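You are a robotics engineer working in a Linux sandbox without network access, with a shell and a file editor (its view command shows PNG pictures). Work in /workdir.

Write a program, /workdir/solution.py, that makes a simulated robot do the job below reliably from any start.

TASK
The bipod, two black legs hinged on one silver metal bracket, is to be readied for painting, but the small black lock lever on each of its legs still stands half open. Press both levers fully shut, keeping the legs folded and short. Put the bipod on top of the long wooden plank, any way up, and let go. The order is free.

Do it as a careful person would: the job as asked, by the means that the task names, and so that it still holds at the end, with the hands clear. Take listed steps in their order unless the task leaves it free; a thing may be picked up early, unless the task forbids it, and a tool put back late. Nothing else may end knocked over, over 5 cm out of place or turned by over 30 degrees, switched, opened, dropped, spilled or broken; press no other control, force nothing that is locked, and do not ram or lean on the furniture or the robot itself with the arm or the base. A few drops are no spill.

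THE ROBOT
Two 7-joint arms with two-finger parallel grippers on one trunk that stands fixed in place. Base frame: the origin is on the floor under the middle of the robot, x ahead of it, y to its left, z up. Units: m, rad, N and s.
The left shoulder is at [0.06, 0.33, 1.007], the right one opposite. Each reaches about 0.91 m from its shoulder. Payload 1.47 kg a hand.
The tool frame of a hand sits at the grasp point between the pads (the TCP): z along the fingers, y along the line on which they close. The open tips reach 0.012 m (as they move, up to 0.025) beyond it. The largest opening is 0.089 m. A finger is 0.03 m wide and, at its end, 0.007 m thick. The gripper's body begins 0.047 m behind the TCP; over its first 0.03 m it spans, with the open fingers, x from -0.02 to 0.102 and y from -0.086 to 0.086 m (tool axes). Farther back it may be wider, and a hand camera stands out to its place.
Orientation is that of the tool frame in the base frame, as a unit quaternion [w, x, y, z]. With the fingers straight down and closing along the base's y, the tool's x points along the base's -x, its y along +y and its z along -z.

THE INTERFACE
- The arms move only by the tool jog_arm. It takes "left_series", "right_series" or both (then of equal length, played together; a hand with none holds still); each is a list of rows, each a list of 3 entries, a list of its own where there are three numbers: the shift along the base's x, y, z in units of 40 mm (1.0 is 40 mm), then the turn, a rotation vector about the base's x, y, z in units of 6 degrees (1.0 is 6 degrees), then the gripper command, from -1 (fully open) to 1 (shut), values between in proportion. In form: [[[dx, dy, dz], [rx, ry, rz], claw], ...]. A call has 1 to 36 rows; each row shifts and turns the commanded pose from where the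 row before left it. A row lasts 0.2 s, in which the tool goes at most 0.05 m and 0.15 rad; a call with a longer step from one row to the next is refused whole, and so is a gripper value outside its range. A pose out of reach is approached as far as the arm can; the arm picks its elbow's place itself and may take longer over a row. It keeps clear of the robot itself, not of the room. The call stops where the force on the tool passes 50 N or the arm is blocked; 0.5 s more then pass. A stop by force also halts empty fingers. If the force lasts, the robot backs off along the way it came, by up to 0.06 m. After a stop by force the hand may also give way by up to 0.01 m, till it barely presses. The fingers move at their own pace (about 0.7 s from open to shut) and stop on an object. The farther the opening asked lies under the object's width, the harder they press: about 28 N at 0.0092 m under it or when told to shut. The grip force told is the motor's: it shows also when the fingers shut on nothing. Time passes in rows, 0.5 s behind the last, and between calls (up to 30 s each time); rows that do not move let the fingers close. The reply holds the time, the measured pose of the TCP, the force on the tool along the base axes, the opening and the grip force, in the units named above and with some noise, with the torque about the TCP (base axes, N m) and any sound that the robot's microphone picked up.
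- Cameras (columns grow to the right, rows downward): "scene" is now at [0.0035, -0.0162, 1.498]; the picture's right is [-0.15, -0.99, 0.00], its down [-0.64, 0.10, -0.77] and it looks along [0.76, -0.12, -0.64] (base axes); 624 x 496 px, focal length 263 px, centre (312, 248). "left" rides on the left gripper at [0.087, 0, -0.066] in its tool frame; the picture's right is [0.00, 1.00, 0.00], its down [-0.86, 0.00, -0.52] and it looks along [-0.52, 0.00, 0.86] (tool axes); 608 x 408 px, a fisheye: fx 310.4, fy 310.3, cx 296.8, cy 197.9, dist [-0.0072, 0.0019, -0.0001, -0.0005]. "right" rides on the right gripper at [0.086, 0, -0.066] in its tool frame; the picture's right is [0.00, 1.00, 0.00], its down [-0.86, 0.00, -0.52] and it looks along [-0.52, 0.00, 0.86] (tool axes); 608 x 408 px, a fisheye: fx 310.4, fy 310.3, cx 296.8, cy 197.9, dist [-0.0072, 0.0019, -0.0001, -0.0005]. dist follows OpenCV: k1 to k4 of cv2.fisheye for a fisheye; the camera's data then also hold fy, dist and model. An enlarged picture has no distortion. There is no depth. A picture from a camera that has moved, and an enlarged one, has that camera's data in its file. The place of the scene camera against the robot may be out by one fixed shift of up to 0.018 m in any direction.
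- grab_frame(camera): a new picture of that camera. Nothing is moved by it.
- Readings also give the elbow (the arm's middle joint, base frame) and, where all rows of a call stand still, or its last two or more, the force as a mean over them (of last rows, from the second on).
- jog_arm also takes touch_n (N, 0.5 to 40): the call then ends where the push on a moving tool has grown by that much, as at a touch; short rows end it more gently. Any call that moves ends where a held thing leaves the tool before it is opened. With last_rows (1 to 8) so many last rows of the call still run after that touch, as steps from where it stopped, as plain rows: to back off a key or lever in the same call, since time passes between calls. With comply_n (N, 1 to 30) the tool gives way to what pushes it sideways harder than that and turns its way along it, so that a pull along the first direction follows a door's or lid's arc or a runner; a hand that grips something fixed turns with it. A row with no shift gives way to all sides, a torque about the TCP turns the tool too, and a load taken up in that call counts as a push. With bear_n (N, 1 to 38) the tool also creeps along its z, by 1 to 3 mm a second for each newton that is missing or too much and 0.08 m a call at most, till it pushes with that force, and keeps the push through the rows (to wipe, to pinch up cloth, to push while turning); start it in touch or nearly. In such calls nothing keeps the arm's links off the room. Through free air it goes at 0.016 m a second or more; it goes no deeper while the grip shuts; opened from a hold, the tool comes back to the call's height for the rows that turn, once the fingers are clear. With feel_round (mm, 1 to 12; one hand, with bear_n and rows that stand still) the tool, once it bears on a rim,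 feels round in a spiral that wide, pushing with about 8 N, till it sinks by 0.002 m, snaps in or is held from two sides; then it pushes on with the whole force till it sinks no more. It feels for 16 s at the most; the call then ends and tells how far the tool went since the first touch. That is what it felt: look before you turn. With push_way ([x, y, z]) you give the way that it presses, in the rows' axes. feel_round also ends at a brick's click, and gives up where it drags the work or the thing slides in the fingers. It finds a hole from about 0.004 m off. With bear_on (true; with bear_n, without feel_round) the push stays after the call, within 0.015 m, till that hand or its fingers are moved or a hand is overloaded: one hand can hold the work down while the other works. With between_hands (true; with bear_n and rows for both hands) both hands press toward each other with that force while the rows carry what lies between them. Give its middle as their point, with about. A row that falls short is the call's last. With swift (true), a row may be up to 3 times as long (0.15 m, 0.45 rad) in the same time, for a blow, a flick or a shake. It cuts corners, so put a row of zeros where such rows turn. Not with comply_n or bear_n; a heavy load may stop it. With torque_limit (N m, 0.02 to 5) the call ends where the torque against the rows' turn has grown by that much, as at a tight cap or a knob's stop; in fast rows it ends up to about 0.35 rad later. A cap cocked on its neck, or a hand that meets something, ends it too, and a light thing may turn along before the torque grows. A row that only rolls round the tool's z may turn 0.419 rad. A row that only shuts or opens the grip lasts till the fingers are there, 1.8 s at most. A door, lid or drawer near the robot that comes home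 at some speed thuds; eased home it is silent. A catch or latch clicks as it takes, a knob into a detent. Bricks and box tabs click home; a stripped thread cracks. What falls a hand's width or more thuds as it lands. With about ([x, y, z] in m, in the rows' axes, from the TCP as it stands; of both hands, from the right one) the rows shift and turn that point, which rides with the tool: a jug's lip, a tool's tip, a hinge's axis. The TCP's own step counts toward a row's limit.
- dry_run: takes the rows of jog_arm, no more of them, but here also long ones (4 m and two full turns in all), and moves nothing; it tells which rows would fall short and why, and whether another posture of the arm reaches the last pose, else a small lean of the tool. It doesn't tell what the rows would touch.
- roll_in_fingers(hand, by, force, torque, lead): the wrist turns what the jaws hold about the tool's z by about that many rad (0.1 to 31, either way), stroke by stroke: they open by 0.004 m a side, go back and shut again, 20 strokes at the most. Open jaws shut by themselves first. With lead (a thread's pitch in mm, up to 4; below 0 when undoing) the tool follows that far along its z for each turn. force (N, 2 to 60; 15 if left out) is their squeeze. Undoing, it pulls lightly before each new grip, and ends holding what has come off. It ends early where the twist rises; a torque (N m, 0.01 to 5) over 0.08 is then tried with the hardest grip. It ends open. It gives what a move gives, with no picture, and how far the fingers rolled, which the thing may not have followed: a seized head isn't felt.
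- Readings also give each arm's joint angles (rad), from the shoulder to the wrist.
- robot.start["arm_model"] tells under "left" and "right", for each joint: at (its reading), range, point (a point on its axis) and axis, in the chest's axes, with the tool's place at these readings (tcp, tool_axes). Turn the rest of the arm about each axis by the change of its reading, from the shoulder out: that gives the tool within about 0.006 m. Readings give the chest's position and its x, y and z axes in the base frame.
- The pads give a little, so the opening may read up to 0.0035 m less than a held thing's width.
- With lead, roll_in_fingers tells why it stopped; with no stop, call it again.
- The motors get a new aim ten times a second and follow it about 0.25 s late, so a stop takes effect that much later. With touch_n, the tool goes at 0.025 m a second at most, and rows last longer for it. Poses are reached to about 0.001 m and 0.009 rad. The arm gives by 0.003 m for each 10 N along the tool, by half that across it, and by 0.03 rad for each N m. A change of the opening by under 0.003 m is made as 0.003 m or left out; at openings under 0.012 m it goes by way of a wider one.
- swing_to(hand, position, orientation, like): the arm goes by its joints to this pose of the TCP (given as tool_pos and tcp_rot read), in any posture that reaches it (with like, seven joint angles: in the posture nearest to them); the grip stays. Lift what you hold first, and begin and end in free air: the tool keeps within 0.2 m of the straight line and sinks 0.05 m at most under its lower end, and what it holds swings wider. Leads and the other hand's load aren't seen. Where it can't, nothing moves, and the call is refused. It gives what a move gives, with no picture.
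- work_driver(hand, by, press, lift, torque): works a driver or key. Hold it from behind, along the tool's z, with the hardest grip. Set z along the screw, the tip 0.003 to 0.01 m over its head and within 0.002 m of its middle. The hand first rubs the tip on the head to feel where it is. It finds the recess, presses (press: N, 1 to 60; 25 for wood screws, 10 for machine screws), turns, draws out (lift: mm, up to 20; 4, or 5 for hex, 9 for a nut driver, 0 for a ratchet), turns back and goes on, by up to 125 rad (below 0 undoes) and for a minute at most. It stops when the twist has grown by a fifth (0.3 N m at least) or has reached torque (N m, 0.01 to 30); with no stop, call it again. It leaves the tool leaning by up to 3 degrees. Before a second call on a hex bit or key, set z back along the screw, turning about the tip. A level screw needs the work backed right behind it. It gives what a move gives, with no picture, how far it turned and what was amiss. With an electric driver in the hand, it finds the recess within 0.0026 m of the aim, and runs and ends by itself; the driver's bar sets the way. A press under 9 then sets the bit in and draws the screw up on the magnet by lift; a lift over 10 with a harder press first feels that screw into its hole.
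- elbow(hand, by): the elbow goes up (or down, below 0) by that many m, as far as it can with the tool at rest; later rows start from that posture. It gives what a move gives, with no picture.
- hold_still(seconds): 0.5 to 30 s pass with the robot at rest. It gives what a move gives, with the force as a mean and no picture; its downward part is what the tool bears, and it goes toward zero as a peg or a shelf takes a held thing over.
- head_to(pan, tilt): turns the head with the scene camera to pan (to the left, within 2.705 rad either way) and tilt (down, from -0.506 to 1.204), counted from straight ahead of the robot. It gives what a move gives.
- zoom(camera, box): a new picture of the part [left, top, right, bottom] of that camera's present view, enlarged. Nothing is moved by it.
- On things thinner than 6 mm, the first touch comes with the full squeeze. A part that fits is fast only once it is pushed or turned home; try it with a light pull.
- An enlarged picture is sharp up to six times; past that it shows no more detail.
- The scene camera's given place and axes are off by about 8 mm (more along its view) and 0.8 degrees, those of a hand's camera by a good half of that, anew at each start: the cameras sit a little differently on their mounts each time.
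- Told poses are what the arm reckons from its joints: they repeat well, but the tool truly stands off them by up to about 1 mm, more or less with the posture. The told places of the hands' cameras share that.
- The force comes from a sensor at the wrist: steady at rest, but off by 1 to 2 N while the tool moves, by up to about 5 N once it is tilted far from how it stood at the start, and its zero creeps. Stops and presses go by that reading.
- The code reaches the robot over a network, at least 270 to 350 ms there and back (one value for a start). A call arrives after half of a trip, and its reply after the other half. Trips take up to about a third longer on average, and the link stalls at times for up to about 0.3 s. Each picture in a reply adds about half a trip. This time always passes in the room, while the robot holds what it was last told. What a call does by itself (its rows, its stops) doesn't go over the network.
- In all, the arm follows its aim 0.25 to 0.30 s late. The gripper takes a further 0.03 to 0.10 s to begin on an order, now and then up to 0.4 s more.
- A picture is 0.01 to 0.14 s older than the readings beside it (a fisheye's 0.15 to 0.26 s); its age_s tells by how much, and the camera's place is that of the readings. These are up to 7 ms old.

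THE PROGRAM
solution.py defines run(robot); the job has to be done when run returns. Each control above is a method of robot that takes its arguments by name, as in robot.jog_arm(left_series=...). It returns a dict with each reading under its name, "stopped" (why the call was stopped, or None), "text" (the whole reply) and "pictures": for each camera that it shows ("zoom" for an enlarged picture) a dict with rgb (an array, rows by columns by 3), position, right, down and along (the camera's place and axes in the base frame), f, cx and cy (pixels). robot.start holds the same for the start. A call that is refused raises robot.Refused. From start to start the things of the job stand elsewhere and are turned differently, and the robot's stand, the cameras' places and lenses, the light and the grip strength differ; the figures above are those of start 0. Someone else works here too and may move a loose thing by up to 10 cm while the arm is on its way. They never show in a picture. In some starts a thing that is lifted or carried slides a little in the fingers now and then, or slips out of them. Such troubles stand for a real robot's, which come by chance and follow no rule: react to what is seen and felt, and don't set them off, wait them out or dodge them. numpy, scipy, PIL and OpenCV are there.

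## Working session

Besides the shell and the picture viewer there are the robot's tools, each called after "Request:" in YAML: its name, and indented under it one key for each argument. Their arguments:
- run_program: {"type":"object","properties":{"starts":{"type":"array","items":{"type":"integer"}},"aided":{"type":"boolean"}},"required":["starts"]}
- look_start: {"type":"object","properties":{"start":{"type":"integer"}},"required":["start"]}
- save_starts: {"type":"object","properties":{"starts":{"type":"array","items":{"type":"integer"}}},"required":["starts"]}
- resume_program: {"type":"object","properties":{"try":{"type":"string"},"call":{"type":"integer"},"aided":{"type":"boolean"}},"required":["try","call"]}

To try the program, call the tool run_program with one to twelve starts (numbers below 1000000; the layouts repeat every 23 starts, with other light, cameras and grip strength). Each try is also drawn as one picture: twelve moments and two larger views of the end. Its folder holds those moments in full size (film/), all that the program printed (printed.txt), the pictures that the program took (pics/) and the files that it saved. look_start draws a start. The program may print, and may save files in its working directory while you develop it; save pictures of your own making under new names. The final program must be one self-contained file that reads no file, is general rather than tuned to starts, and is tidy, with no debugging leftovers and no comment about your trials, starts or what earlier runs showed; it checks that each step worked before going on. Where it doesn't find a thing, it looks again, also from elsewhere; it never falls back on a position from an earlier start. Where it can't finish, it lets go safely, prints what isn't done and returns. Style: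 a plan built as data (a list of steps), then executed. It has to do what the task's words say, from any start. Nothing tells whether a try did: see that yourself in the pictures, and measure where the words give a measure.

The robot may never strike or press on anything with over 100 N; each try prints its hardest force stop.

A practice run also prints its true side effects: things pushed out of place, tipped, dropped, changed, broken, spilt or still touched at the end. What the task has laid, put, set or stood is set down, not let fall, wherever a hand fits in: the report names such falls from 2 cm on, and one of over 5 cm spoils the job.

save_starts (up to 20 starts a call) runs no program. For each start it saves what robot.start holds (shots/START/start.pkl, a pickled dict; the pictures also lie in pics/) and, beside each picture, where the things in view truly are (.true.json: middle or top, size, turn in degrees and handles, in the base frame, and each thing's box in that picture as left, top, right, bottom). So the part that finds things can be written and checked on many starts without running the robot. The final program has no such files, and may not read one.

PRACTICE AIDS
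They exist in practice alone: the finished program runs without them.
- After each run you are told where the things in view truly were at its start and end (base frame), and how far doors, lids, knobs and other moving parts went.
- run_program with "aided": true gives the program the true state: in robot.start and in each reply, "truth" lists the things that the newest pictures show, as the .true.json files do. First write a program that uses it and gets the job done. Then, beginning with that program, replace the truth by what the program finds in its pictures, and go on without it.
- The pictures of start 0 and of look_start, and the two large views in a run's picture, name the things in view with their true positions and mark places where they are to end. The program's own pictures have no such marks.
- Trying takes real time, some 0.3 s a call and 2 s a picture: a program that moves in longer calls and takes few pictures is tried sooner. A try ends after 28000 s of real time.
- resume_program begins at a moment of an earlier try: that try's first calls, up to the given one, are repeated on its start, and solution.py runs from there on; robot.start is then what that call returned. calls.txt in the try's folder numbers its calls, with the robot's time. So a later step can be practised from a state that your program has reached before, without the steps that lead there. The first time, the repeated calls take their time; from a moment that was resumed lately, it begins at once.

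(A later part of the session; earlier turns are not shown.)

```bash
cd /workdir && cat build.sh log.sh && cat dev/a_vision.py
```

```text
#!/bin/sh
cd /workdir; cat dev/a_vision.py dev/b_motion.py > dev/sol.py
if [ "$1" = final ]; then cp dev/sol.py solution.py; else cat dev/sol.py dev/c_debug.py $1 > solution.py; fi
python3 -c "import ast;ast.parse(open('solution.py').read())"; wc -l dev/sol.py
#!/bin/sh
for d in "$@"; do echo "=== $d"; grep -E 'Setback|Done|Not done|leg |mismatch|shift|grasp|hear' $d/debug.txt | sed -e 's/ q \[[^]]*\]//' -e 's/stopped in row \([0-9]*\).*the  /stop\1 /' -e 's/lilt=[^ ]* //; s/rilt=[^ ]* //' | cut -c1-130; done
"""Shut both lock levers of the bipod, then lay the bipod on the long plank."""
from collections import Counter, namedtuple
from functools import partial
from itertools import product

import cv2
import numpy as np
from scipy.spatial.transform import Rotation

BENCH = 0.80                              # height of the bench top
PLANK_SIZE = np.array([0.38, 0.089, 0.038])
PLANK_TOP = BENCH + PLANK_SIZE[2]
CAMERA = np.array([0.0865, 0.0, -0.066])  # hand camera, in the tool frame
CAMERA_TILT = 0.543                       # between its view and the fingers
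WIDE_OPEN = 0.0888
FINGER_TIP = 0.025                        # beyond the TCP, with the fingers nearly shut
FINGER_HALF_WIDTH = 0.015
FINGER_PROFILE = [(0.025, 0.007), (0.013, 0.0135), (0, 0.014), (-0.013, 0.02), (-0.026, 0.024)]  # z, thickness
WRIST = 0.247                             # behind the TCP
CRUISE = 0.925                            # TCP height that clears what lies on the bench


class Setback(Exception):
    """A step did not go as meant."""


# ---------------------------------------------------------------- geometry

def frame(place=(0, 0, 0), turn=(0, 0, 0)):
    pose = np.eye(4)
    pose[:3, :3] = cv2.Rodrigues(np.array(turn, float))[0]
    pose[:3, 3] = place
    return pose


def apply(pose, points):
    return np.asarray(points, float) @ pose[:3, :3].T + pose[:3, 3]


def raised(pose, height):
    return frame((0, 0, height)) @ pose


def wrap(angle):
    return (angle + np.pi) % (2 * np.pi) - np.pi


def level_way(yaw):
    return np.array([np.cos(yaw), np.sin(yaw), 0.0])


def heading(pose):
    return np.arctan2(pose[1, 0], pose[0, 0])


def roll_of(pose):
    return np.arctan2(pose[2, 1], pose[2, 2])


def upright(pose):
    return pose[2, 2] > 0.985


def apart(one, other):
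    return np.linalg.norm((one - other)[:3, 3])


def askew(one, other):
    return Rotation.from_matrix(one[:3, :3].T @ other[:3, :3]).magnitude()


def tool_pose(place, yaw, lean=0.0):
    """Fingers down, camera toward yaw; lean swings the fingertips toward yaw too."""
    return frame(place, (0, 0, yaw)) @ frame(turn=(0, -lean, 0)) @ np.diag([1.0, -1, -1, 1])


def tool_angles(pose):
    return np.array([np.arctan2(pose[0, 1], -pose[1, 1]), np.arctan2(pose[2, 0], -pose[2, 2])])


def between(start, goal, count):
    """Tool poses from start to goal; the camera never swings past the robot's side of the hand."""
    shares = np.arange(1, count + 1)[:, None] / count
    first, last = (np.r_[pose[:3, 3], tool_angles(pose)] for pose in (start, goal))
    return [tool_pose(row[:3], *row[3:]) for row in first + shares * (last - first)]


def fingertip_pose(edge, yaw, lean):
    """The tool pose that puts the lowest edge of the fingertips at this place."""
    return tool_pose(edge, yaw, lean) @ frame((FINGER_HALF_WIDTH, 0, -FINGER_TIP))


def backed_off(pose):
    """The tool drawn back along its fingers, clear of the work."""
    return pose @ frame((0, 0, max(CRUISE - pose[2, 3], 0.07) / pose[2, 2]))


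# ---------------------------------------------------------------- shapes (given in mm)

# Convex parts: crisp ones have exact outlines, rough ones only the thing's colour,
# and blank ones tell nothing but hide what lies behind them.
Shape = namedtuple("Shape", "crisp rough blank")


def box(xs, ys, zs):
    return np.array(list(product(xs, ys, zs))) / 1000


def prism(xs, section):
    return np.array([(x, y, z) for x in xs for y, z in section]) / 1000


def ball(centre, radius):
    ways = np.array([way for way in product((-1, 0, 1), repeat=3) if any(way)], float)
    return (centre + radius * ways / np.linalg.norm(ways, axis=1, keepdims=True)) / 1000


def mirrored(parts):
    return parts + [part * (1, -1, 1) for part in parts]


# The bipod's frame lies in its middle: x runs from the feet to the bracket, and z is up
# while it rests on the bracket's base.
TUBES = [
    prism((5, -94), [(-7.4, -5.5), (-4.5, 8.1), (3.7, 6.5), (5.9, 1.4), (2.7, -5.7), (-2.3, -8.4)]),
    prism((-94.5, -121.6), [(-10, -5.9), (-6.1, 11.4), (4.7, 9.9), (8.7, 3.4), (6.3, -6.5), (-2.8, -10.3)]),
    prism((-122, -140), [(-6.2, -4.3), (-3.7, 7), (2.9, 5.6), (4.8, 1.6), (2.1, -4.8)]),
]
BRACKET = prism((42, 92), [(-16, -15), (16, -15), (26.5, 25), (-26, 25)])

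# lever: its parts, half open, about the hinge; press: the fingertip's place on the shut lever;
# view: the sideways step from which the lever's state shows best; mismatch: the least (mm2) that
# an open lever differs there from a shut one.
Leg = namedtuple("Leg", "parts foot hinge lever press view mismatch")
LEGS = {
    "left": Leg(
        parts=[*(apply(frame((0.0771, 0.012, 0.0002), (0, -0.021, -0.005)), part) for part in TUBES)],
        foot=(-76.6, 12.3, -2),
        hinge=(-0.0315, 0.0243, 0.0074),
        lever=[prism((-12.8, 12.8), [(-7, 11.4), (3.4, 2.9), (4.8, -0.2), (3.8, -2.3), (-0.6, -4.7), (-4.2, -0.6)])],
        press=(-0.0315, 0.0158, 0.0105),
        view=-0.085, mismatch=11),
    "right": Leg(
        parts=[*(apply(frame((0.0723, -0.0123, 0.0001), (0, 0.01, 0.017)), part * (1, -1, 1)) for part in TUBES),
               prism((-22, -45), [(-6.6, 8.5), (-6.6, 19.9), (-10.2, 18.4), (-10.3, 11)]),
               prism((-23.2, -47.7), [(-24.4, 1.1), (-22.8, 4.3), (-20.1, -5.5), (-22.8, -7.1)])],
        foot=(-80.8, -14.3, 0),
        hinge=(-0.0356, -0.0116, 0.0151),
        lever=[prism((-12.8, 12.8), [(1.2, 3.5), (-1.9, 5.7), (-7.1, 6), (-8, 2.7), (-1.9, -0.9), (0, 0)]),
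               prism((-12.8, 12.8), [(-6.5, 6), (-8.8, 5.4), (-12.7, 3.9), (-13, 1.9), (-8, 2.6)])],
        press=(-0.0356, -0.0248, 0.0115),
        view=0.055, mismatch=50),
}
BULK = np.vstack([BRACKET, *(part for leg in LEGS.values() for part in [*leg.parts, ball(leg.foot, 13)])])


def lever_parts(name, shut):
    hinge = frame(LEGS[name].hinge, (np.pi / 4 * shut, 0, 0))
    return [apply(hinge, part) for part in LEGS[name].lever]


def bipod_shape(levers):
    """levers: for each leg, whether its lever is shut, or None where that is in doubt."""
    crisp = [part for leg in LEGS.values() for part in leg.parts]
    blank = [BRACKET, *(ball(leg.foot, 18) for leg in LEGS.values())]
    for name, shut in levers.items():
        if shut is None:
            blank += lever_parts(name, False) + lever_parts(name, True)
        else:
            crisp += lever_parts(name, shut)
    return Shape(crisp, [ball(leg.foot, 12) for leg in LEGS.values()], blank)


def leg_shape(name):
    """One leg, whatever the state of the levers."""
    others = [part for other in LEGS if other != name for part in LEGS[other].parts]
    return Shape(LEGS[name].parts, [], others + bipod_shape(dict.fromkeys(LEGS)).blank)


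def lowest_point(bipod):
    return apply(bipod, BULK)[:, 2].min()


def resting(bipod, ground):
    return raised(bipod, ground - lowest_point(bipod))


# The ways it may lie. play: in its roll and pitch; doubt: what the way's score is lowered by.
Lie = namedtuple("Lie", "roll pitch play ground doubt")
UPRIGHT = [Lie(0, 0, (0.0005, 0.0005), ground, 0) for ground in (BENCH, PLANK_TOP)]
UPSIDE_DOWN = [Lie(np.pi, 0.06, (0.05, 0.01), ground, 0.07) for ground in (BENCH, PLANK_TOP)]
ON_A_WING = [Lie(roll, 0, (0.2, 0.005), ground, 0.07) for roll in (1.6, -1.6) for ground in (BENCH, PLANK_TOP)]
PROPPED = [Lie(roll, pitch, (0.2, 0.04), BENCH, 0.07) for roll in (0, np.pi) for pitch in (-0.23, 0.23)]
ALL_LIES = UPRIGHT + UPSIDE_DOWN + ON_A_WING + PROPPED

# The plank's frame lies in the middle of its top.
PLANK = Shape([np.array(list(product((-0.5, 0.5), (-0.5, 0.5), (-1, 0)))) * PLANK_SIZE], [], [])

OPEN_FINGERS = Shape(
    mirrored([box((-14.1, 14.1), (46.5, 52.5), (-25, 11.3)),
              box((-13.7, 13.7), (44.2, 46.5), (-25, 9.8)),
              box((-8.8, 8.8), (46.5, 57.6), (-25, -0.6))]),
    [], mirrored([box((-20, 20), (42, 90), (-60, -24))]))


def gripper_parts(opening):
    """A generous hull of what the hand camera sees of its own hand."""
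    inner = opening * 500 - 1
    tip = np.interp(opening, (0.045, 0.07, WIDE_OPEN), (26, 21, 14))
    finger = box((-16, 16), (inner, inner + 16), (-45, tip))
    link = np.vstack([box((-19, 19), (inner, inner + 20), (-50, tip - 36)),
                      box((-19, 19), (inner + 20, inner + 60), (-60, tip - 54))])
    return mirrored([finger, link]) + [box((-25, 25), (-90, 90), (-70, -45))]


# ---------------------------------------------------------------- seeing

def sample(image, pixels):
    pixels = pixels.astype(np.float32)
    return cv2.remap(image, pixels[..., 0], pixels[..., 1], cv2.INTER_LINEAR, borderValue=(np.nan,) * 3)


def paint(size, clouds):
    mask = np.zeros(size, np.uint8)
    for cloud in clouds:
        corners = np.round(np.clip(cloud, -2e4, 2e4) * 16).astype(np.int32)
        cv2.fillConvexPoly(mask, cv2.convexHull(corners), 1, shift=4)
    return mask


def grown(mask, pixels):
    return cv2.dilate(mask, cv2.getStructuringElement(cv2.MORPH_ELLIPSE, (2 * pixels + 1,) * 2))


def fisheye_pixels(lens, x, y):
    """Where a fisheye picture shows the rays (x, y, 1)."""
    radius = np.hypot(x, y) + 1e-12
    angle = np.arctan(radius)
    scale = angle * np.polyval([*lens["dist"][::-1], 1], angle ** 2) / radius
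    return np.stack([lens["cx"] + lens["f"] * x * scale, lens["cy"] + lens["fy"] * y * scale], -1)


class View:
    """A picture as a pinhole camera's, with maps of how black and how wooden each pixel is."""

    def __init__(self, picture, correction=np.eye(4), hidden=()):
        self.picture = picture
        self.position = apply(correction, picture["position"])
        self.axes = np.array([picture[axis] for axis in ("right", "down", "along")]) @ correction[:3, :3].T
        rgb = cv2.GaussianBlur(picture["rgb"].astype(np.float32), (0, 0), 0.7)
        self.focal, self.centre = picture["f"], np.array([picture["cx"], picture["cy"]])
        self.fisheye = picture.get("model") == "fisheye"
        if self.fisheye:
            self.focal, self.centre = 380.0, np.array([540.0, 320.0])
            y, x = (np.mgrid[:640, :1080] - self.centre[::-1, None, None]) / self.focal
            rgb = sample(rgb, fisheye_pixels(picture, x, y))
        self.size = rgb.shape[:2]
        rgb[paint(self.size, [self.project(part) for part in hidden]) > 0] = np.nan
        seen = rgb[::4, ::4][np.isfinite(rgb[::4, ::4, 0])]
        bright = seen[seen[:, 2] >= np.percentile(seen[:, 2], 80)]
        self.rgb = rgb / np.median(bright, axis=0)
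        red, green, blue = np.moveaxis(self.rgb, -1, 0)
        self.black = np.clip((0.68 - red) / 0.53, 0, 1)
        self.wood = np.clip(((green - blue) / (green + blue + 0.2) - 0.02) / 0.13, 0, 1)

    def project(self, points):
        local = (points - self.position) @ self.axes.T
        return self.centre + self.focal * local[..., :2] / np.maximum(local[..., 2:], 1e-3)

    def silhouette(self, parts, pose):
        return paint(self.size, [self.project(apply(pose, part)) for part in parts])

    def pixels_per_metre(self, point):
        return self.focal / max((point - self.position) @ self.axes[2], 0.05)

    def from_above(self, image, centre, cells, cell):
        """The image laid on the level plane through centre; columns run along x, rows along y."""
        rows, columns = np.mgrid[-cells:cells + 1, -cells:cells + 1] * cell
        return sample(image, self.project(centre + np.stack([columns, rows, 0 * rows], -1)))

    def box_around(self, points):
        """A square of the camera's own picture that holds these points, as far as it can."""
        pixels = self.project(points)
        if self.fisheye:
            pixels = fisheye_pixels(self.picture, *((pixels - self.centre) / self.focal).T)
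        limit = np.array(self.picture["rgb"].shape[1::-1])
        half = np.clip(0.6 * np.ptp(pixels, axis=0).max(), 60, 180)
        middle = np.clip((pixels.min(axis=0) + pixels.max(axis=0)) / 2, half, limit - half)
        return [int(edge) for edge in (*(middle - half), *(middle + half))]


def search(view, image, shape, rest, extent, cell, count):
    """The likeliest poses of a shape that is shifted (within extent) and turned from rest."""
    centre = rest[:3, 3]
    attitude = frame(-centre) @ rest
    half = int(np.abs(np.vstack(shape.crisp + shape.rough)).max() / cell * 1.1) + 12
    cells = int(extent / cell)
    evidence = np.nan_to_num(2 * view.from_above(image, centre, cells + half, cell) - 1)
    slant = (centre - view.position)[:2] / (view.position[2] - centre[2])
    yaws = np.radians(np.arange(0, 360, 6))

    def stamp(parts, yaw):
        turned = [apply(frame(turn=(0, 0, yaw)) @ attitude, part) for part in parts]
        return paint((2 * half + 1,) * 2, [(p[:, :2] + p[:, 2:] * slant) / cell + half for p in turned])

    scores = []
    for yaw in yaws:
        inside = stamp(shape.crisp + shape.rough, yaw)
        whole = inside | stamp(shape.blank, yaw)
        around = grown(whole, 5) - whole
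        pattern = (inside / inside.sum() - around / around.sum()).astype(np.float32)
        scores.append(cv2.matchTemplate(evidence, pattern, cv2.TM_CCORR))
    rows, columns = np.mgrid[-cells:cells + 1, -cells:cells + 1] * cell
    scores = np.array(scores) - 0.02 * np.hypot(rows, columns) / extent
    poses = []
    for _ in range(count):
        turn, row, column = np.unravel_index(scores.argmax(), scores.shape)
        shift = np.array([columns[row, column], rows[row, column], 0])
        poses.append(frame(centre + shift, (0, 0, yaws[turn])) @ attitude)
        alike = np.abs(wrap(yaws - yaws[turn])) < 1.6
        scores[alike[:, None, None] & (np.hypot(columns - shift[0], rows - shift[1]) < 0.06)] = -9
    return poses


def outline(view, shape, pose, spacing=5):
    """Points on the shape's visible outline, with their outward directions in the picture."""
    points, outward = [np.zeros((0, 3))], [np.zeros((0, 2))]
    for part in shape.crisp:
        pixels = view.project(apply(pose, part))
        ring = cv2.convexHull(pixels.astype(np.float32), returnPoints=False).ravel()
        run = pixels[np.roll(ring, -1)] - pixels[ring]
        length = np.linalg.norm(run, axis=1)
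        counts = np.minimum(np.round(length / spacing), 200).astype(int)
        edge = np.repeat(np.arange(len(ring)), counts)
        share = (np.arange(len(edge)) - (counts.cumsum() - counts)[edge] + 0.5) / counts[edge]
        points.append(part[ring][edge] + (part[np.roll(ring, -1)] - part[ring])[edge] * share[:, None])
        outward.append(run[edge, ::-1] * (1, -1) / length[edge, None])
    points, outward = np.vstack(points), np.vstack(outward)
    if not len(points):
        return points, outward
    covered = view.silhouette(shape.crisp + shape.blank, pose) + 0 * view.black
    beyond = view.project(apply(pose, points))[:, None] + outward[:, None] * np.array([[2.5], [5]])
    visible = sample(covered, beyond).sum(axis=1) < 0.3
    return points[visible], outward[visible]


def edge_gaps(image, pixels, outward, radius):
    """How far outward of each pixel the image falls off; NaN where it does not."""
    steps = np.arange(-radius - 1, radius + 2)
    profile = sample(image, pixels[:, None] + outward[:, None] * steps[:, None])
    fall, steps = np.nan_to_num(profile[:, :-2] - profile[:, 2:]), steps[1:-1]
    best = np.clip(np.argmax(fall * np.exp(-0.5 * (steps / radius) ** 2), axis=1), 1, len(steps) - 2)
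    before, peak, after = (fall[np.arange(len(fall)), best + k] for k in (-1, 0, 1))
    gaps = steps[best] + np.clip(0.5 * (before - after) / np.minimum(before - 2 * peak + after, -1e-6), -1, 1)
    return np.where(peak > 0.06, gaps, np.nan)


def support(view, image, points, outward, pose, slack):
    """The share of outline points that have an edge within slack (m)."""
    if len(points) < 6:
        return 0.0
    limit = max(1.2, slack * view.pixels_per_metre(apply(pose, points.mean(axis=0))))
    gaps = edge_gaps(image, view.project(apply(pose, points)), outward, int(limit) + 3)
    return float(np.mean(np.abs(gaps) < limit))


Fit = namedtuple("Fit", "pose support")


def fit(view, image, shape, guess, freedom, ranges, settle=np.array):
    """Moves a pose till the shape's outline lies on the image's edges.

    freedom: how far it may shift along and turn about its heading, the level line across it and the
    vertical; ranges: how far edges are looked for in each round (m); settle: corrects each pose tried.
    """
    level = frame(guess[:3, 3], (0, 0, heading(guess)))

    def changed(change):
        return settle(level @ frame(change[:3], change[3:]) @ np.linalg.inv(level) @ guess)

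    change = np.zeros(6)
    pose = changed(change)
    stiffness = 1 / np.square(freedom)
    for reach in ranges:
        points, outward = outline(view, shape, pose)
        if len(points) < 20:
            return Fit(pose, 0.0)
        radius = max(3, int(reach * view.pixels_per_metre(apply(pose, points.mean(axis=0)))))
        pixels = view.project(apply(pose, points))
        gaps = edge_gaps(image, pixels, outward, radius)
        found = np.isfinite(gaps)
        nudged = [changed(change + 1e-5 * axis) for axis in np.eye(6)]
        slopes = np.array([((view.project(apply(p, points)) - pixels) * outward).sum(axis=1) / 1e-5
                           for p in nudged])[:, found]
        step = np.zeros(6)
        for spread in radius * np.array([1, 0.5, 0.3, 0.25]):
            weights = 100 / len(points) / (spread ** 2 + (gaps[found] - step @ slopes) ** 2)
            step = np.linalg.solve((slopes * weights) @ slopes.T + np.diag(stiffness),
                                   (slopes * weights) @ gaps[found] - stiffness * change)
        change += step
        pose = changed(change)
    return Fit(pose, support(view, image, *outline(view, shape, pose), pose, ranges[-1] / 2))


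def ranked(fits):
    return sorted(fits, key=lambda result: -result.support)


def fit_fingers(view, tool):
    """The shift, in the tool frame, by which the camera misplaces its own open fingers."""
    shape = Shape(*([part - CAMERA for part in parts] for parts in OPEN_FINGERS))
    guesses = [tool @ frame(CAMERA + (0, y, z)) for y, z in product((0, -0.007, 0.007), (0, -0.008, 0.008))]
    best = ranked(fit(view, view.black, shape, guess, [0.008] * 3 + [0.006] * 3,
                      (0.007, 0.005, 0.003, 0.002, 0.001, 0.001)) for guess in guesses)[0]
    return Fit(np.linalg.inv(tool) @ best.pose @ frame(-CAMERA), best.support)


def fit_plank(view, guess, height_freedom=0.0002):
    return fit(view, view.wood, PLANK, guess, (0.03, 0.03, height_freedom, 0.002, 0.002, 0.2),
               (0.025, 0.015, 0.008, 0.006, 0.006))


def spot_plank(view, near, extent):
    rest = frame((*near[:2], PLANK_TOP))
    return ranked(fit_plank(view, guess) for guess in search(view, view.wood, PLANK, rest, extent, 0.005, 4))


def contrast(view, shape, pose):
    """How much blacker the picture is inside the shape than round it."""
    scale = view.pixels_per_metre(pose[:3, 3]) / 1000
    crisp, rough, blank = (view.silhouette(parts, pose) for parts in shape)
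    whole = crisp | rough | blank
    inside = (crisp > blank) | (rough > 0)
    around = grown(whole, round(8 * scale)) > grown(whole, round(1.5 * scale))
    black = view.black > 0.62
    return black[inside].sum() / max(inside.sum(), 1) - black[around].sum() / max(around.sum(), 1)


Sighting = namedtuple("Sighting", "pose support lie")


def fit_bipod(view, shape, guess, lie):
    pose, edges = fit(view, view.black, shape, guess, (0.02, 0.02, 0.001, *lie.play, 0.2),
                      (0.008, 0.006, 0.004, 0.003, 0.004), partial(resting, ground=lie.ground))
    possible = upright(pose) == (lie in UPRIGHT)
    return Sighting(pose, possible * edges * contrast(view, shape, pose) - lie.doubt, lie)


def spot_bipod(view, shape, near, lies):
    """Rough sightings of the bipod near a place, lying in any of these ways."""
    sightings = []
    for lie in lies:
        rest = resting(frame(near, (0, -lie.pitch, 0)) @ frame(turn=(lie.roll, 0, 0)), lie.ground)
        guesses = search(view, view.black, shape, rest, 0.14, 0.0025, 3)
        sightings += [fit_bipod(view, shape, guess, lie) for guess in guesses]
    return ranked(sightings)


def fit_leg(view, bipod, name):
    """The bipod's pose as this one leg tells it: the legs have some play on their hinges."""
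    return fit(view, view.black, leg_shape(name), bipod, (0.001, 0.002, 0.0002, 0.005, 0.005, 0.01),
               (0.002, 0.0015, 0.001, 0.001))


def lever_mismatch(view, pose, name):
    """The area (mm2) where a shut lever would hide the ground but it shows, or the other way round."""
    scale = view.pixels_per_metre(apply(pose, LEGS[name].hinge)) / 1000
    shape, margin = bipod_shape(dict.fromkeys(LEGS, True)), round(1.2 * scale)
    collar = view.silhouette(LEGS[name].parts[1:2], pose)
    lock = collar | view.silhouette(lever_parts(name, True), pose)
    whole = view.silhouette(shape.crisp + shape.blank, pose)
    covered = grown(collar, round(4 * scale)) > grown(1 - lock, margin)
    bared = view.silhouette(lever_parts(name, False), pose) > grown(whole, margin)
    return np.sum(covered & ~(view.black > 0.25) | bared & ~(view.black < 0.55)) / scale ** 2


class Room:
    """How much free bench lies round each place near the bipod."""

    CELL, CELLS = 0.004, 110

    def __init__(self, view, bipod, plank):
        self.centre = np.array([*bipod[:2, 3], BENCH])
        top = np.nan_to_num(view.from_above(view.rgb, self.centre, self.CELLS, self.CELL))
        contrast = cv2.morphologyEx(top, cv2.MORPH_GRADIENT, np.ones((3, 3))).max(axis=2)
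        own = view.silhouette([BULK], bipod).astype(np.float32)
        own = grown(np.uint8(view.from_above(own, self.centre, self.CELLS, self.CELL) > 0), 6)
        free = np.uint8((contrast < 0.08) & (top.min(axis=2) > 0.6)) | own
        free = cv2.morphologyEx(free, cv2.MORPH_CLOSE, np.ones((3, 3))) > 0
        free &= paint(free.shape, [self.cell_of(apply(plank, PLANK.crisp[0]))]) == 0
        patches = cv2.connectedComponents(free.astype(np.uint8), connectivity=4)[1]
        bench = free & (patches == patches[self.CELLS, self.CELLS])
        self.clearance = cv2.distanceTransform(bench.astype(np.uint8), cv2.DIST_L2, 5) * self.CELL

    def cell_of(self, points):
        return (points - self.centre)[:, :2] / self.CELL + self.CELLS

    def round(self, bipod):
        """The least free distance from the bipod's long axis."""
        axis = apply(bipod, np.linspace((-0.075, 0, 0), (0.075, 0, 0), 11))
        return np.nan_to_num(sample(self.clearance, self.cell_of(axis)[None])).min()
```

```bash
cd /workdir && sed -n 1,520p dev/b_motion.py
```

```text
# ---------------------------------------------------------------- the robot

def snap(robot, camera, box=None):
    if box is None:
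        return robot.grab_frame(camera=camera)["pictures"][camera]
    return robot.zoom(camera=camera, box=box)["pictures"]["zoom"]


class Arm:
    """One arm with its gripper and hand camera."""

    def __init__(self, robot, side):
        self.robot, self.side, self.reading = robot, side, robot.start
        outward = 1 if side == "left" else -1
        self.shoulder = np.array([0.06, 0.33 * outward, 1.007])
        self.rest = tool_pose((0.33, 0.55 * outward, 1.08), 0.3 * outward)
        self.claw = -1.0
        self.parked = False
        self.loaded = False
        self.clicked = False
        self.camera_error = None

    def read(self, name):
        return self.reading[f"{self.side}_{name}"]

    @property
    def pose(self):
        pose = frame(self.read("tool_pos"))
        pose[:3, :3] = Rotation.from_quat(np.roll(self.read("tcp_rot"), -1)).as_matrix()
        return pose

    def bearing(self, place):
        return np.arctan2(*(place[:2] - self.shoulder[:2])[::-1])

    def reaches(self, *poses, spare=0.0):
        """Whether the arm takes these tool poses with ease, elbow up."""
        for pose in poses:
            way = pose[:3, 2]
            wrist = pose[:3, 3] - WRIST * way - self.shoulder
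            stretch = np.hypot(wrist @ way, np.linalg.norm(wrist - wrist @ way * way) - 0.076)
            yaw, lean = tool_angles(pose)
            twist = abs(yaw - self.bearing(pose[:3, 3]))
            if stretch > 0.632 - spare or twist > 2.1 - 1.3 * lean - 5 * spare or np.linalg.norm(wrist) < 0.3:
                return False
        return True

    def jog(self, rows, **options):
        """Plays (shift, turn) rows; tells whether they were stopped."""
        self.parked = False
        series = [[(shift / 0.04).tolist(), (np.degrees(turn) / 6).tolist(), self.claw] for shift, turn in rows]
        for first in range(0, len(series), 36):
            self.reading = self.robot.jog_arm(**{f"{self.side}_series": series[first:first + 36]}, **options)
            self.clicked |= "click" in self.reading["text"]
            if self.reading["stopped"]:
                return True
        return False

    def rows_through(self, goals, stride):
        poses = [self.pose]
        for goal in goals:
            swing = np.linalg.norm(tool_angles(goal) - tool_angles(poses[-1]))
            poses += between(poses[-1], goal, int(max(apart(goal, poses[-1]) / stride, swing / 0.1)) + 1)
        return [((after - before)[:3, 3], Rotation.from_matrix(after[:3, :3] @ before[:3, :3].T).as_rotvec())
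                for before, after in zip(poses, poses[1:])]

    def move(self, *goals, stride=0.03):
        """Goes through free air and checks that it has arrived."""
        for course in (goals, goals[-1:]):
            if self.jog(self.rows_through(course, stride) + [(np.zeros(3), np.zeros(3))]):
                raise Setback(f"the {self.side} arm was {self.reading['stopped']}")
            if apart(self.pose, goals[-1]) < 0.004 and np.abs(self.pose - goals[-1]).max() < 0.03:
                return
        raise Setback(f"the {self.side} arm fell short")

    def feel(self, *goals, stride=0.0015):
        """Goes slowly and stops at a touch; tells whether there was one."""
        return self.jog(self.rows_through(goals, stride), touch_n=4)

    def travel(self, goal):
        """Goes over whatever lies on the bench, and arrives with the fingers wide open."""
        if self.pose[2, 3] < CRUISE - 0.01:
            self.move(backed_off(self.pose))
        self.aim_fingers(WIDE_OPEN)
        self.move(goal)

    def aim_fingers(self, opening):
        """Sets the opening that the fingers take up during the next move."""
        self.claw = float(1 - 2 * opening / WIDE_OPEN)

    def grip(self, opening):
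        self.aim_fingers(opening)
        self.jog([(np.zeros(3), np.zeros(3))])

    def check_load(self):
        if self.read("grip_width") < 0.01:
            raise Setback("the bipod is not in the fingers")

    def set_down(self):
        """Lowers the load till it rests on something, lets go and draws back."""
        if self.read("grip_width") >= 0.01:
            lowest = fingertip_pose((0, 0, BENCH - 0.002), *tool_angles(self.pose))
            self.feel(raised(self.pose, lowest[2, 3] - self.pose[2, 3]))
            self.grip(min(self.read("grip_width") + 0.02, WIDE_OPEN))
        self.loaded = False
        self.move(backed_off(self.pose))

    def park(self):
        if self.parked:
            return
        if self.pose[2, 3] < 1.03:
            place = self.pose[:3, 3] - 0.1 * level_way(self.bearing(self.pose[:3, 3]))
            self.travel(tool_pose((*place[:2], 1.05), *tool_angles(self.pose)))
        self.reading = self.robot.swing_to(
            hand=self.side, position=self.rest[:3, 3].tolist(), like=[0, -0.3, 0, 1.9, 0, 1.5, 0],
            orientation=np.roll(Rotation.from_matrix(self.rest[:3, :3]).as_quat(), 1).tolist())
        if apart(self.pose, self.rest) > 0.02:
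            raise Setback(f"the {self.side} arm did not get out of the way")
        self.parked = True

    def gauge_camera(self):
        """Measures, on the open fingers, how the camera sits on its mount."""
        self.grip(WIDE_OPEN)
        fingers = fit_fingers(View(snap(self.robot, self.side, [110, 48, 490, 408])), self.pose)
        if fingers.support > 0.85:
            self.camera_error = fingers.pose

    def view(self, box=None):
        tool = self.pose
        return View(snap(self.robot, self.side, box), tool @ np.linalg.inv(tool @ self.camera_error),
                    [apply(tool, part) for part in gripper_parts(self.read("grip_width"))])

    def hull(self):
        """Convex parts that enclose the hand with its load, and the arm."""
        joints = np.array([apply(self.pose, (0, 0, -WRIST)), self.read("elbow"), self.shoulder]) * 1000
        return [apply(self.pose, box((-45, 115), (-85, 85), (-250, -45))),
                apply(self.pose, box((-25, 25), (-50, 50), (-50, 25))),
                *(np.vstack([ball(one, 80), ball(other, 80)]) for one, other in zip(joints, joints[1:]))]


# ---------------------------------------------------------------- planning

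# faces: one of them has to be up; point: on the bipod, the fingers go in just over it and up to
# depth beyond; turns: of the hand against the bipod's heading.
Hold = namedtuple("Hold", "faces point depth turns opening cost")
FACES = ("top", "left", "base", "right")
FLAT, ON_EDGE, ALONG = FACES[::2], FACES[1::2], (0, np.pi)
HOLDS = [
    Hold(FLAT, (0.013, 0, 0), 0.032, ALONG, 0.056, 0.0),                  # across the legs
    Hold(ON_EDGE, (0.013, 0, 0), 0.032, ALONG, 0.04, 0.0),
    Hold(("top",), (0.067, 0.02, -0.002), 0, (-np.pi / 2,), 0.07, 1.5),   # a wing, edge to edge
    Hold(("top",), (0.067, -0.02, -0.002), 0, (np.pi / 2,), 0.07, 1.5),
    Hold(FACES, (0.067, 0, 0), 0.032, ALONG, 0.076, 2.0),                 # across the bracket
    Hold(FACES, (-0.033, 0, 0), 0.032, ALONG, 0.076, 3.0),                # across the collars
    Hold(ON_EDGE, (-0.033, 0, 0.003), 0.009, ALONG, 0.055, 4.0),          # the upper collar
]
LEANS = np.radians([0, 15, 25, 35, 45])
CLEARANCES = (0.004, PLANK_SIZE[2] + 0.002)  # of the fingertips, over the bipod's lowest point
LIFT = 0.01                               # between the carried bipod and what it passes over


class Grasp(namedtuple("Grasp", "arm hold turn lean clearance")):
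    """A way for one arm to take the bipod."""

    @property
    def cost(self):
        return self.hold.cost + (self.lean / 0.5) ** 2 + 30 * self.clearance

    def aim(self, bipod):
        return apply(bipod, self.hold.point) + (0, 0, 0.015)

    def depth(self, bipod):
        room = self.aim(bipod)[2] - lowest_point(bipod) - self.clearance - FINGER_HALF_WIDTH * np.sin(self.lean)
        return min(self.hold.depth, room / np.cos(self.lean))

    def pose(self, bipod):
        return (tool_pose(self.aim(bipod), heading(bipod) + self.turn, self.lean)
                @ frame((0, 0, self.depth(bipod) - FINGER_TIP)))


class Press(namedtuple("Press", "arm turn lean")):
    """A way for one arm to shut levers with its closed fingertips."""

    def pose(self, bipod, name):
        yaw = heading(bipod) + self.turn
        return fingertip_pose(apply(bipod, LEGS[name].press) - 0.006 * level_way(yaw), yaw, self.lean)

    def viewpoint(self, bipod, name):
        return frame(LEGS[name].view * bipod[:3, 1]) @ backed_off(self.pose(bipod, name))


def over_plank(points, plank, margin):
    return (np.abs(apply(np.linalg.inv(plank), points)[..., :2]) < PLANK_SIZE[:2] / 2 + margin).all(axis=-1)


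def clears_plank(tool, opening, plank):
    fingers = apply(tool, [(x, side * (opening / 2 + thickness), z) for x in (-0.015, 0, 0.015) for side in (-1, 1)
                           for z, thickness in FINGER_PROFILE])
    return not (over_plank(fingers, plank, 0.004) & (fingers[:, 2] < PLANK_TOP + 0.001)).any()


def grasps(arms, bipod, plank):
    """The grasps that are in reach, deep enough and clear of the plank, the best first."""
    def serves(grasp):
        pose = grasp.pose(bipod)
        return (grasp.depth(bipod) > grasp.hold.depth - 0.015 and grasp.arm.reaches(pose, backed_off(pose))
                and clears_plank(pose, grasp.hold.opening, plank))

    face = FACES[round(roll_of(bipod) / (np.pi / 2)) % 4]
    options = [Grasp(arm, hold, turn, lean, clearance)
               for arm, hold, lean, clearance in product(arms, HOLDS, LEANS, CLEARANCES)
               for turn in hold.turns if face in hold.faces and (turn in ALONG or upright(bipod))]
    return sorted(filter(serves, options), key=lambda grasp: grasp.cost)


def plan_press(arms, bipod, plank, names, spare=0.0):
    """The most upright way to press all these levers, or None."""
    def serves(press, name):
        pose = press.pose(bipod, name)
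        return (upright(bipod) and clears_plank(pose, 0, plank)
                and press.arm.reaches(pose, raised(pose, 0.02), press.viewpoint(bipod, name), spare=spare))

    options = (Press(arm, turn, lean) for lean, arm, turn in product(LEANS[:3], arms, (0, np.pi)))
    return next((press for press in options if all(serves(press, name) for name in names)), None)


def put(bipod, place, yaw):
    """The bipod, turned level to this heading, with its lowest point as high as place."""
    above = np.array([0, 0, bipod[2, 3] - lowest_point(bipod)])
    return frame(place + above, (0, 0, yaw - heading(bipod))) @ frame(-bipod[:3, 3]) @ bipod


def can_carry(grasp, bipod, goal):
    start, end = grasp.pose(bipod), grasp.pose(goal)
    return (grasp.arm.reaches(end, backed_off(end))
            and grasp.arm.reaches(*between(raised(start, PLANK_TOP - lowest_point(bipod)), end, 5), spare=-0.005))


def plan_laying(options, bipod, plank):
    """The best grasp and goal for laying the bipod along the plank's middle, or None."""
    goals = [(abs(along) * 15, put(bipod, apply(plank, (along, 0, 0)), heading(plank) + turn))
             for along in np.linspace(-0.075, 0.075, 7) for turn in (0, np.pi)]
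    pairs = sorted(product(options, goals), key=lambda pair: pair[0].cost + pair[1][0])
    return next(((grasp, goal) for grasp, (_, goal) in pairs if can_carry(grasp, bipod, goal)), None)


def plan_shift(arms, bipod, plank, room, levers):
    """A grasp and the nearest free place from which the rest of the job is in easy reach, or None."""
    options = grasps(arms, bipod, plank)
    steps = np.arange(-0.3, 0.301, 0.025)
    motions = sorted(product(steps, steps, np.radians(np.arange(-120, 121, 20))),
                     key=lambda motion: np.hypot(*motion[:2]) + 0.08 * abs(motion[2]))
    for dx, dy, turn in motions:
        goal = put(bipod, np.array([bipod[0, 3] + dx, bipod[1, 3] + dy, BENCH]), heading(bipod) + turn)
        if room.round(goal) < 0.06 or not plan_press(arms, goal, plank, levers, 0.015):
            continue
        grasp = next((option for option in options if can_carry(option, bipod, goal)), None)
        if grasp and plan_laying(grasps(arms, goal, plank), goal, plank):
            return grasp, goal
    return None


def lies_on(bipod, plank):
    return abs(lowest_point(bipod) - PLANK_TOP) < 0.01 and over_plank(apply(bipod, BULK), plank, 0.004).all()


# ---------------------------------------------------------------- the job

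WORK_RANGE = 0.75
HEAD_POSES = [(0.0, 0.75), (0.5, 0.7), (-0.5, 0.7)]
SWEEP = list(product((0.58, 0.8), (0.45, 0.22, 0, -0.22, -0.45)))


class Job:
    """What is known of the things, and the actions on them."""

    def __init__(self, robot):
        self.robot = robot
        self.arms = [Arm(robot, side) for side in ("left", "right")]
        self.head, self.head_error = None, np.eye(4)
        self.plank = self.bipod = None
        self.last_seen = {}
        self.levers = dict.fromkeys(LEGS, False)

    # ---- states

    def cameras_gauged(self):
        return all(arm.camera_error is not None for arm in self.arms)

    def plank_found(self):
        return self.plank is not None

    def bipod_found(self):
        return self.bipod is not None

    def open_levers(self):
        return [name for name, shut in self.levers.items() if not shut]

    def pressing(self):
        return plan_press(self.arms, self.bipod, self.plank, self.open_levers())

    def levers_in_reach(self):
        return self.pressing() is not None

    def lever_shut(self, name):
        return self.levers[name]

    def laying(self):
        return plan_laying(grasps(self.arms, self.bipod, self.plank), self.bipod, self.plank)

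    def plank_in_reach(self):
        return self.bipod_on_plank() or self.laying() is not None

    def bipod_on_plank(self):
        return lies_on(self.bipod, self.plank)

    def hands_clear(self):
        return all(arm.parked for arm in self.arms)

    # ---- looking

    def bring(self, arm, pose):
        for other in self.arms:
            if other is not arm:
                other.park()
        arm.travel(pose)

    def look_down_on(self, place, distance):
        """Points the nearer hand's camera at a place; returns that arm, or None if it is too far."""
        arm = min(self.arms, key=lambda arm: np.linalg.norm(place - arm.shoulder))
        sight = CAMERA + distance * np.array([-np.sin(CAMERA_TILT), 0, np.cos(CAMERA_TILT)])
        for lean in np.radians([20, 30, 40, 50, 60, 10, 0]):
            pose = tool_pose(place, arm.bearing(place), lean) @ frame(-sight)
            if arm.reaches(pose):
                self.bring(arm, pose)
                return arm
        return None

    def turn_head(self, pan, tilt):
        if self.head != (pan, tilt):
            self.robot.head_to(pan=pan, tilt=tilt)
            self.head = (pan, tilt)

    def scene_view(self, points, hidden=()):
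        wide = View(snap(self.robot, "scene"), self.head_error)
        return View(snap(self.robot, "scene", wide.box_around(points)), self.head_error, hidden)

    def leads(self, name, cue, shape, height):
        """Places where a thing may be: where it last was, what the head shows, then all over the bench."""
        if name in self.last_seen:
            yield self.last_seen[name]
        for pan, tilt in HEAD_POSES:
            self.withdraw()
            self.turn_head(pan, tilt)
            rest = frame(WORK_RANGE * level_way(pan) + (0, 0, height))
            view = self.scene_view(apply(rest, box((-250, 250), (-400, 400), (0,))))
            yield from (pose[:3, 3] for pose in search(view, getattr(view, cue), shape, rest, 0.5, 0.004, 5))
        yield from (np.array([x, y, height]) for x, y in SWEEP)

    def track_down(self, name, leads, sight, distance):
        """Follows the leads till a hand camera has the thing squarely in view."""
        tried = []
        for place in leads:
            if any(np.linalg.norm(place - earlier) < 0.05 for earlier in tried):
                continue
            tried.append(place)
            for _ in range(3):
                arm = self.look_down_on(place, distance)
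                pose = sight(arm, place) if arm else None
                if pose is None:
                    break
                offset, place = np.linalg.norm(pose[:2, 3] - place[:2]), pose[:3, 3]
                if offset < 0.07:
                    self.last_seen[name] = place
                    return pose
        raise Setback(f"the {name} is not to be seen")

    def sight_plank(self, arm, near):
        best = spot_plank(arm.view(), near, 0.2)[0]
        return best.pose if best.support > 0.7 else None

    def sight_bipod(self, arm, near):
        """The bipod's pose, or None, and the camera's whole view."""
        wide, shape = arm.view(), bipod_shape(self.levers)
        for lies, needed in ((UPRIGHT, 0.72), (ALL_LIES, 0.45)):
            rough = [guess for guess in spot_bipod(wide, shape, near, lies)
                     if guess.lie.ground == BENCH or over_plank(guess.pose[:3, 3], self.plank, 0.01)]
            close = arm.view(wide.box_around(apply(rough[0].pose, BULK)))
            best = ranked(fit_bipod(close, shape, guess.pose, guess.lie) for guess in rough)[0]
            if best.support > needed:
                return best.pose, wide
        return None, wide

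    def confirm_bipod(self, arm):
        """Checks from close by that the bipod lies as it did; returns the camera's view."""
        pose, view = self.sight_bipod(arm, self.bipod[:3, 3])
        if pose is None:
            raise Setback("the bipod is not to be seen where it was")
        moved = apart(pose, self.bipod) > 0.015 or askew(pose, self.bipod) > (0.15 if upright(pose) else 0.5)
        self.bipod, self.last_seen["bipod"] = pose, pose[:3, 3]
        if moved:
            raise Setback("the bipod no longer lies as it did")
        return view

    def sight_lock(self, arm, name):
        """The bipod's pose as this leg's lock tells it, and a close view of the lock."""
        wide = self.confirm_bipod(arm)
        close = arm.view(wide.box_around(apply(self.bipod, LEGS[name].parts[1])))
        return fit_leg(close, self.bipod, name).pose, close

    def plank_under(self, arm, held):
        """Where the head camera shows the plank while the arm holds the bipod over it."""
        hidden = arm.hull() + [apply(held, 1.15 * BULK)]
        view = self.scene_view(apply(self.plank, box((-250, 250), (-150, 150), (0,))), hidden)
        same, best = fit_plank(view, self.plank), spot_plank(view, self.plank[:3, 3], 0.15)[0]
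        return best.pose if best.support > max(same.support + 0.1, 0.6) else same.pose

    # ---- actions

    def gauge_cameras(self):
        for arm in self.arms:
            arm.gauge_camera()
            arm.park()
        if not self.cameras_gauged():
            raise Setback("a hand camera does not show its fingers well")

    def find_plank(self):
        self.plank = self.track_down("plank", self.leads("plank", "wood", PLANK, PLANK_TOP), self.sight_plank, 0.42)
        self.turn_head(*HEAD_POSES[0])
        hidden = [part for arm in self.arms for part in arm.hull()]
        seen = fit_plank(self.scene_view(apply(self.plank, PLANK.crisp[0]), hidden), self.plank, 0.01)
        if seen.support > 0.7:
            self.head_error = self.plank @ np.linalg.inv(seen.pose) @ self.head_error

    def find_bipod(self):
        leads = self.leads("bipod", "black", bipod_shape(self.levers), BENCH - lowest_point(np.eye(4)))
        self.bipod = self.track_down("bipod", leads, lambda arm, near: self.sight_bipod(arm, near)[0], 0.23)
        self.turn_head(*HEAD_POSES[0])

    def shut_lever(self, name):
        press = self.pressing()
        arm = press.arm
        self.bring(arm, backed_off(press.pose(self.bipod, name)))
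        pose = press.pose(self.sight_lock(arm, name)[0], name)
        arm.aim_fingers(0)
        arm.move(backed_off(raised(pose, 0.018)))
        if arm.feel(raised(pose, 0.018), stride=0.005):
            raise Setback("the fingers met something over the lever")
        self.levers[name], arm.clicked = None, False
        arm.feel(pose)
        arm.move(raised(pose, 0.018))
        arm.travel(press.viewpoint(self.bipod, name))
        pose, view = self.sight_lock(arm, name)
        if lever_mismatch(view, pose, name) > LEGS[name].mismatch * (1 if arm.clicked else 0.3):
            raise Setback(f"the {name} lever still stands open")
        self.levers[name] = True

    def pick_up(self, grasp, height):
        """Takes the bipod and lifts it clear of this height; returns its pose against the hand."""
        arm = grasp.arm
        self.bring(arm, backed_off(grasp.pose(self.bipod)))
        self.confirm_bipod(arm)
        pose = grasp.pose(self.bipod)
        arm.aim_fingers(grasp.hold.opening)
        arm.move(backed_off(pose))
        arm.feel(pose, stride=0.004)
        if apart(arm.pose, pose) > 0.005:
            raise Setback("the fingers met something on their way to the bipod")
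        arm.loaded = True
        arm.grip(0)
        arm.check_load()
        self.carry(arm, raised(pose, max(height - lowest_point(self.bipod), 0) + LIFT))
        return np.linalg.inv(pose) @ self.bipod

    def carry(self, arm, pose):
        arm.move(pose, stride=0.02)
        arm.check_load()

    def let_go(self, arm, in_hand):
        self.last_seen["bipod"] = (arm.pose @ in_hand)[:3, 3]
        arm.set_down()
        self.bipod = None

    def shift_bipod(self):
        """Puts the bipod where the rest of the job is in easy reach."""
        middle = self.bipod[:3, 3]
        arm = self.look_down_on(middle - 0.12 * level_way(np.arctan2(middle[1], middle[0])), 0.42)
        room = Room(arm.view(), self.bipod, self.plank) if arm else None
        plan = room and plan_shift(self.arms, self.bipod, self.plank, room, self.open_levers())
        if not plan:
            raise Setback("there is no way to bring the bipod to a better place")
        grasp, goal = plan
        in_hand = np.linalg.inv(grasp.pose(self.bipod)) @ self.bipod
        way = between(grasp.pose(self.bipod), grasp.pose(goal), 12)
        free = min(room.round(pose @ in_hand) for pose in way) > 0.03 and lowest_point(self.bipod) < BENCH + 0.01
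        height = BENCH if free else PLANK_TOP
        in_hand = self.pick_up(grasp, height)
        self.carry(grasp.arm, raised(grasp.pose(goal), height - BENCH + LIFT))
        self.let_go(grasp.arm, in_hand)

    def lay_on_plank(self):
        grasp, goal = self.laying()
        in_hand = self.pick_up(grasp, PLANK_TOP)
        for _ in range(3):
            self.carry(grasp.arm, raised(grasp.pose(goal), LIFT))
            self.plank = self.plank_under(grasp.arm, grasp.arm.pose @ in_hand)
            self.last_seen["plank"] = self.plank[:3, 3]
            if lies_on(goal, self.plank):
                break
            plan = plan_laying([grasp], self.bipod, self.plank)
            if plan is None:
                self.carry(grasp.arm, raised(grasp.pose(self.bipod), PLANK_SIZE[2] + LIFT))
                break
            goal = plan[1]
        self.let_go(grasp.arm, in_hand)
        self.plank = None

    def withdraw(self):
        for arm in self.arms:
```

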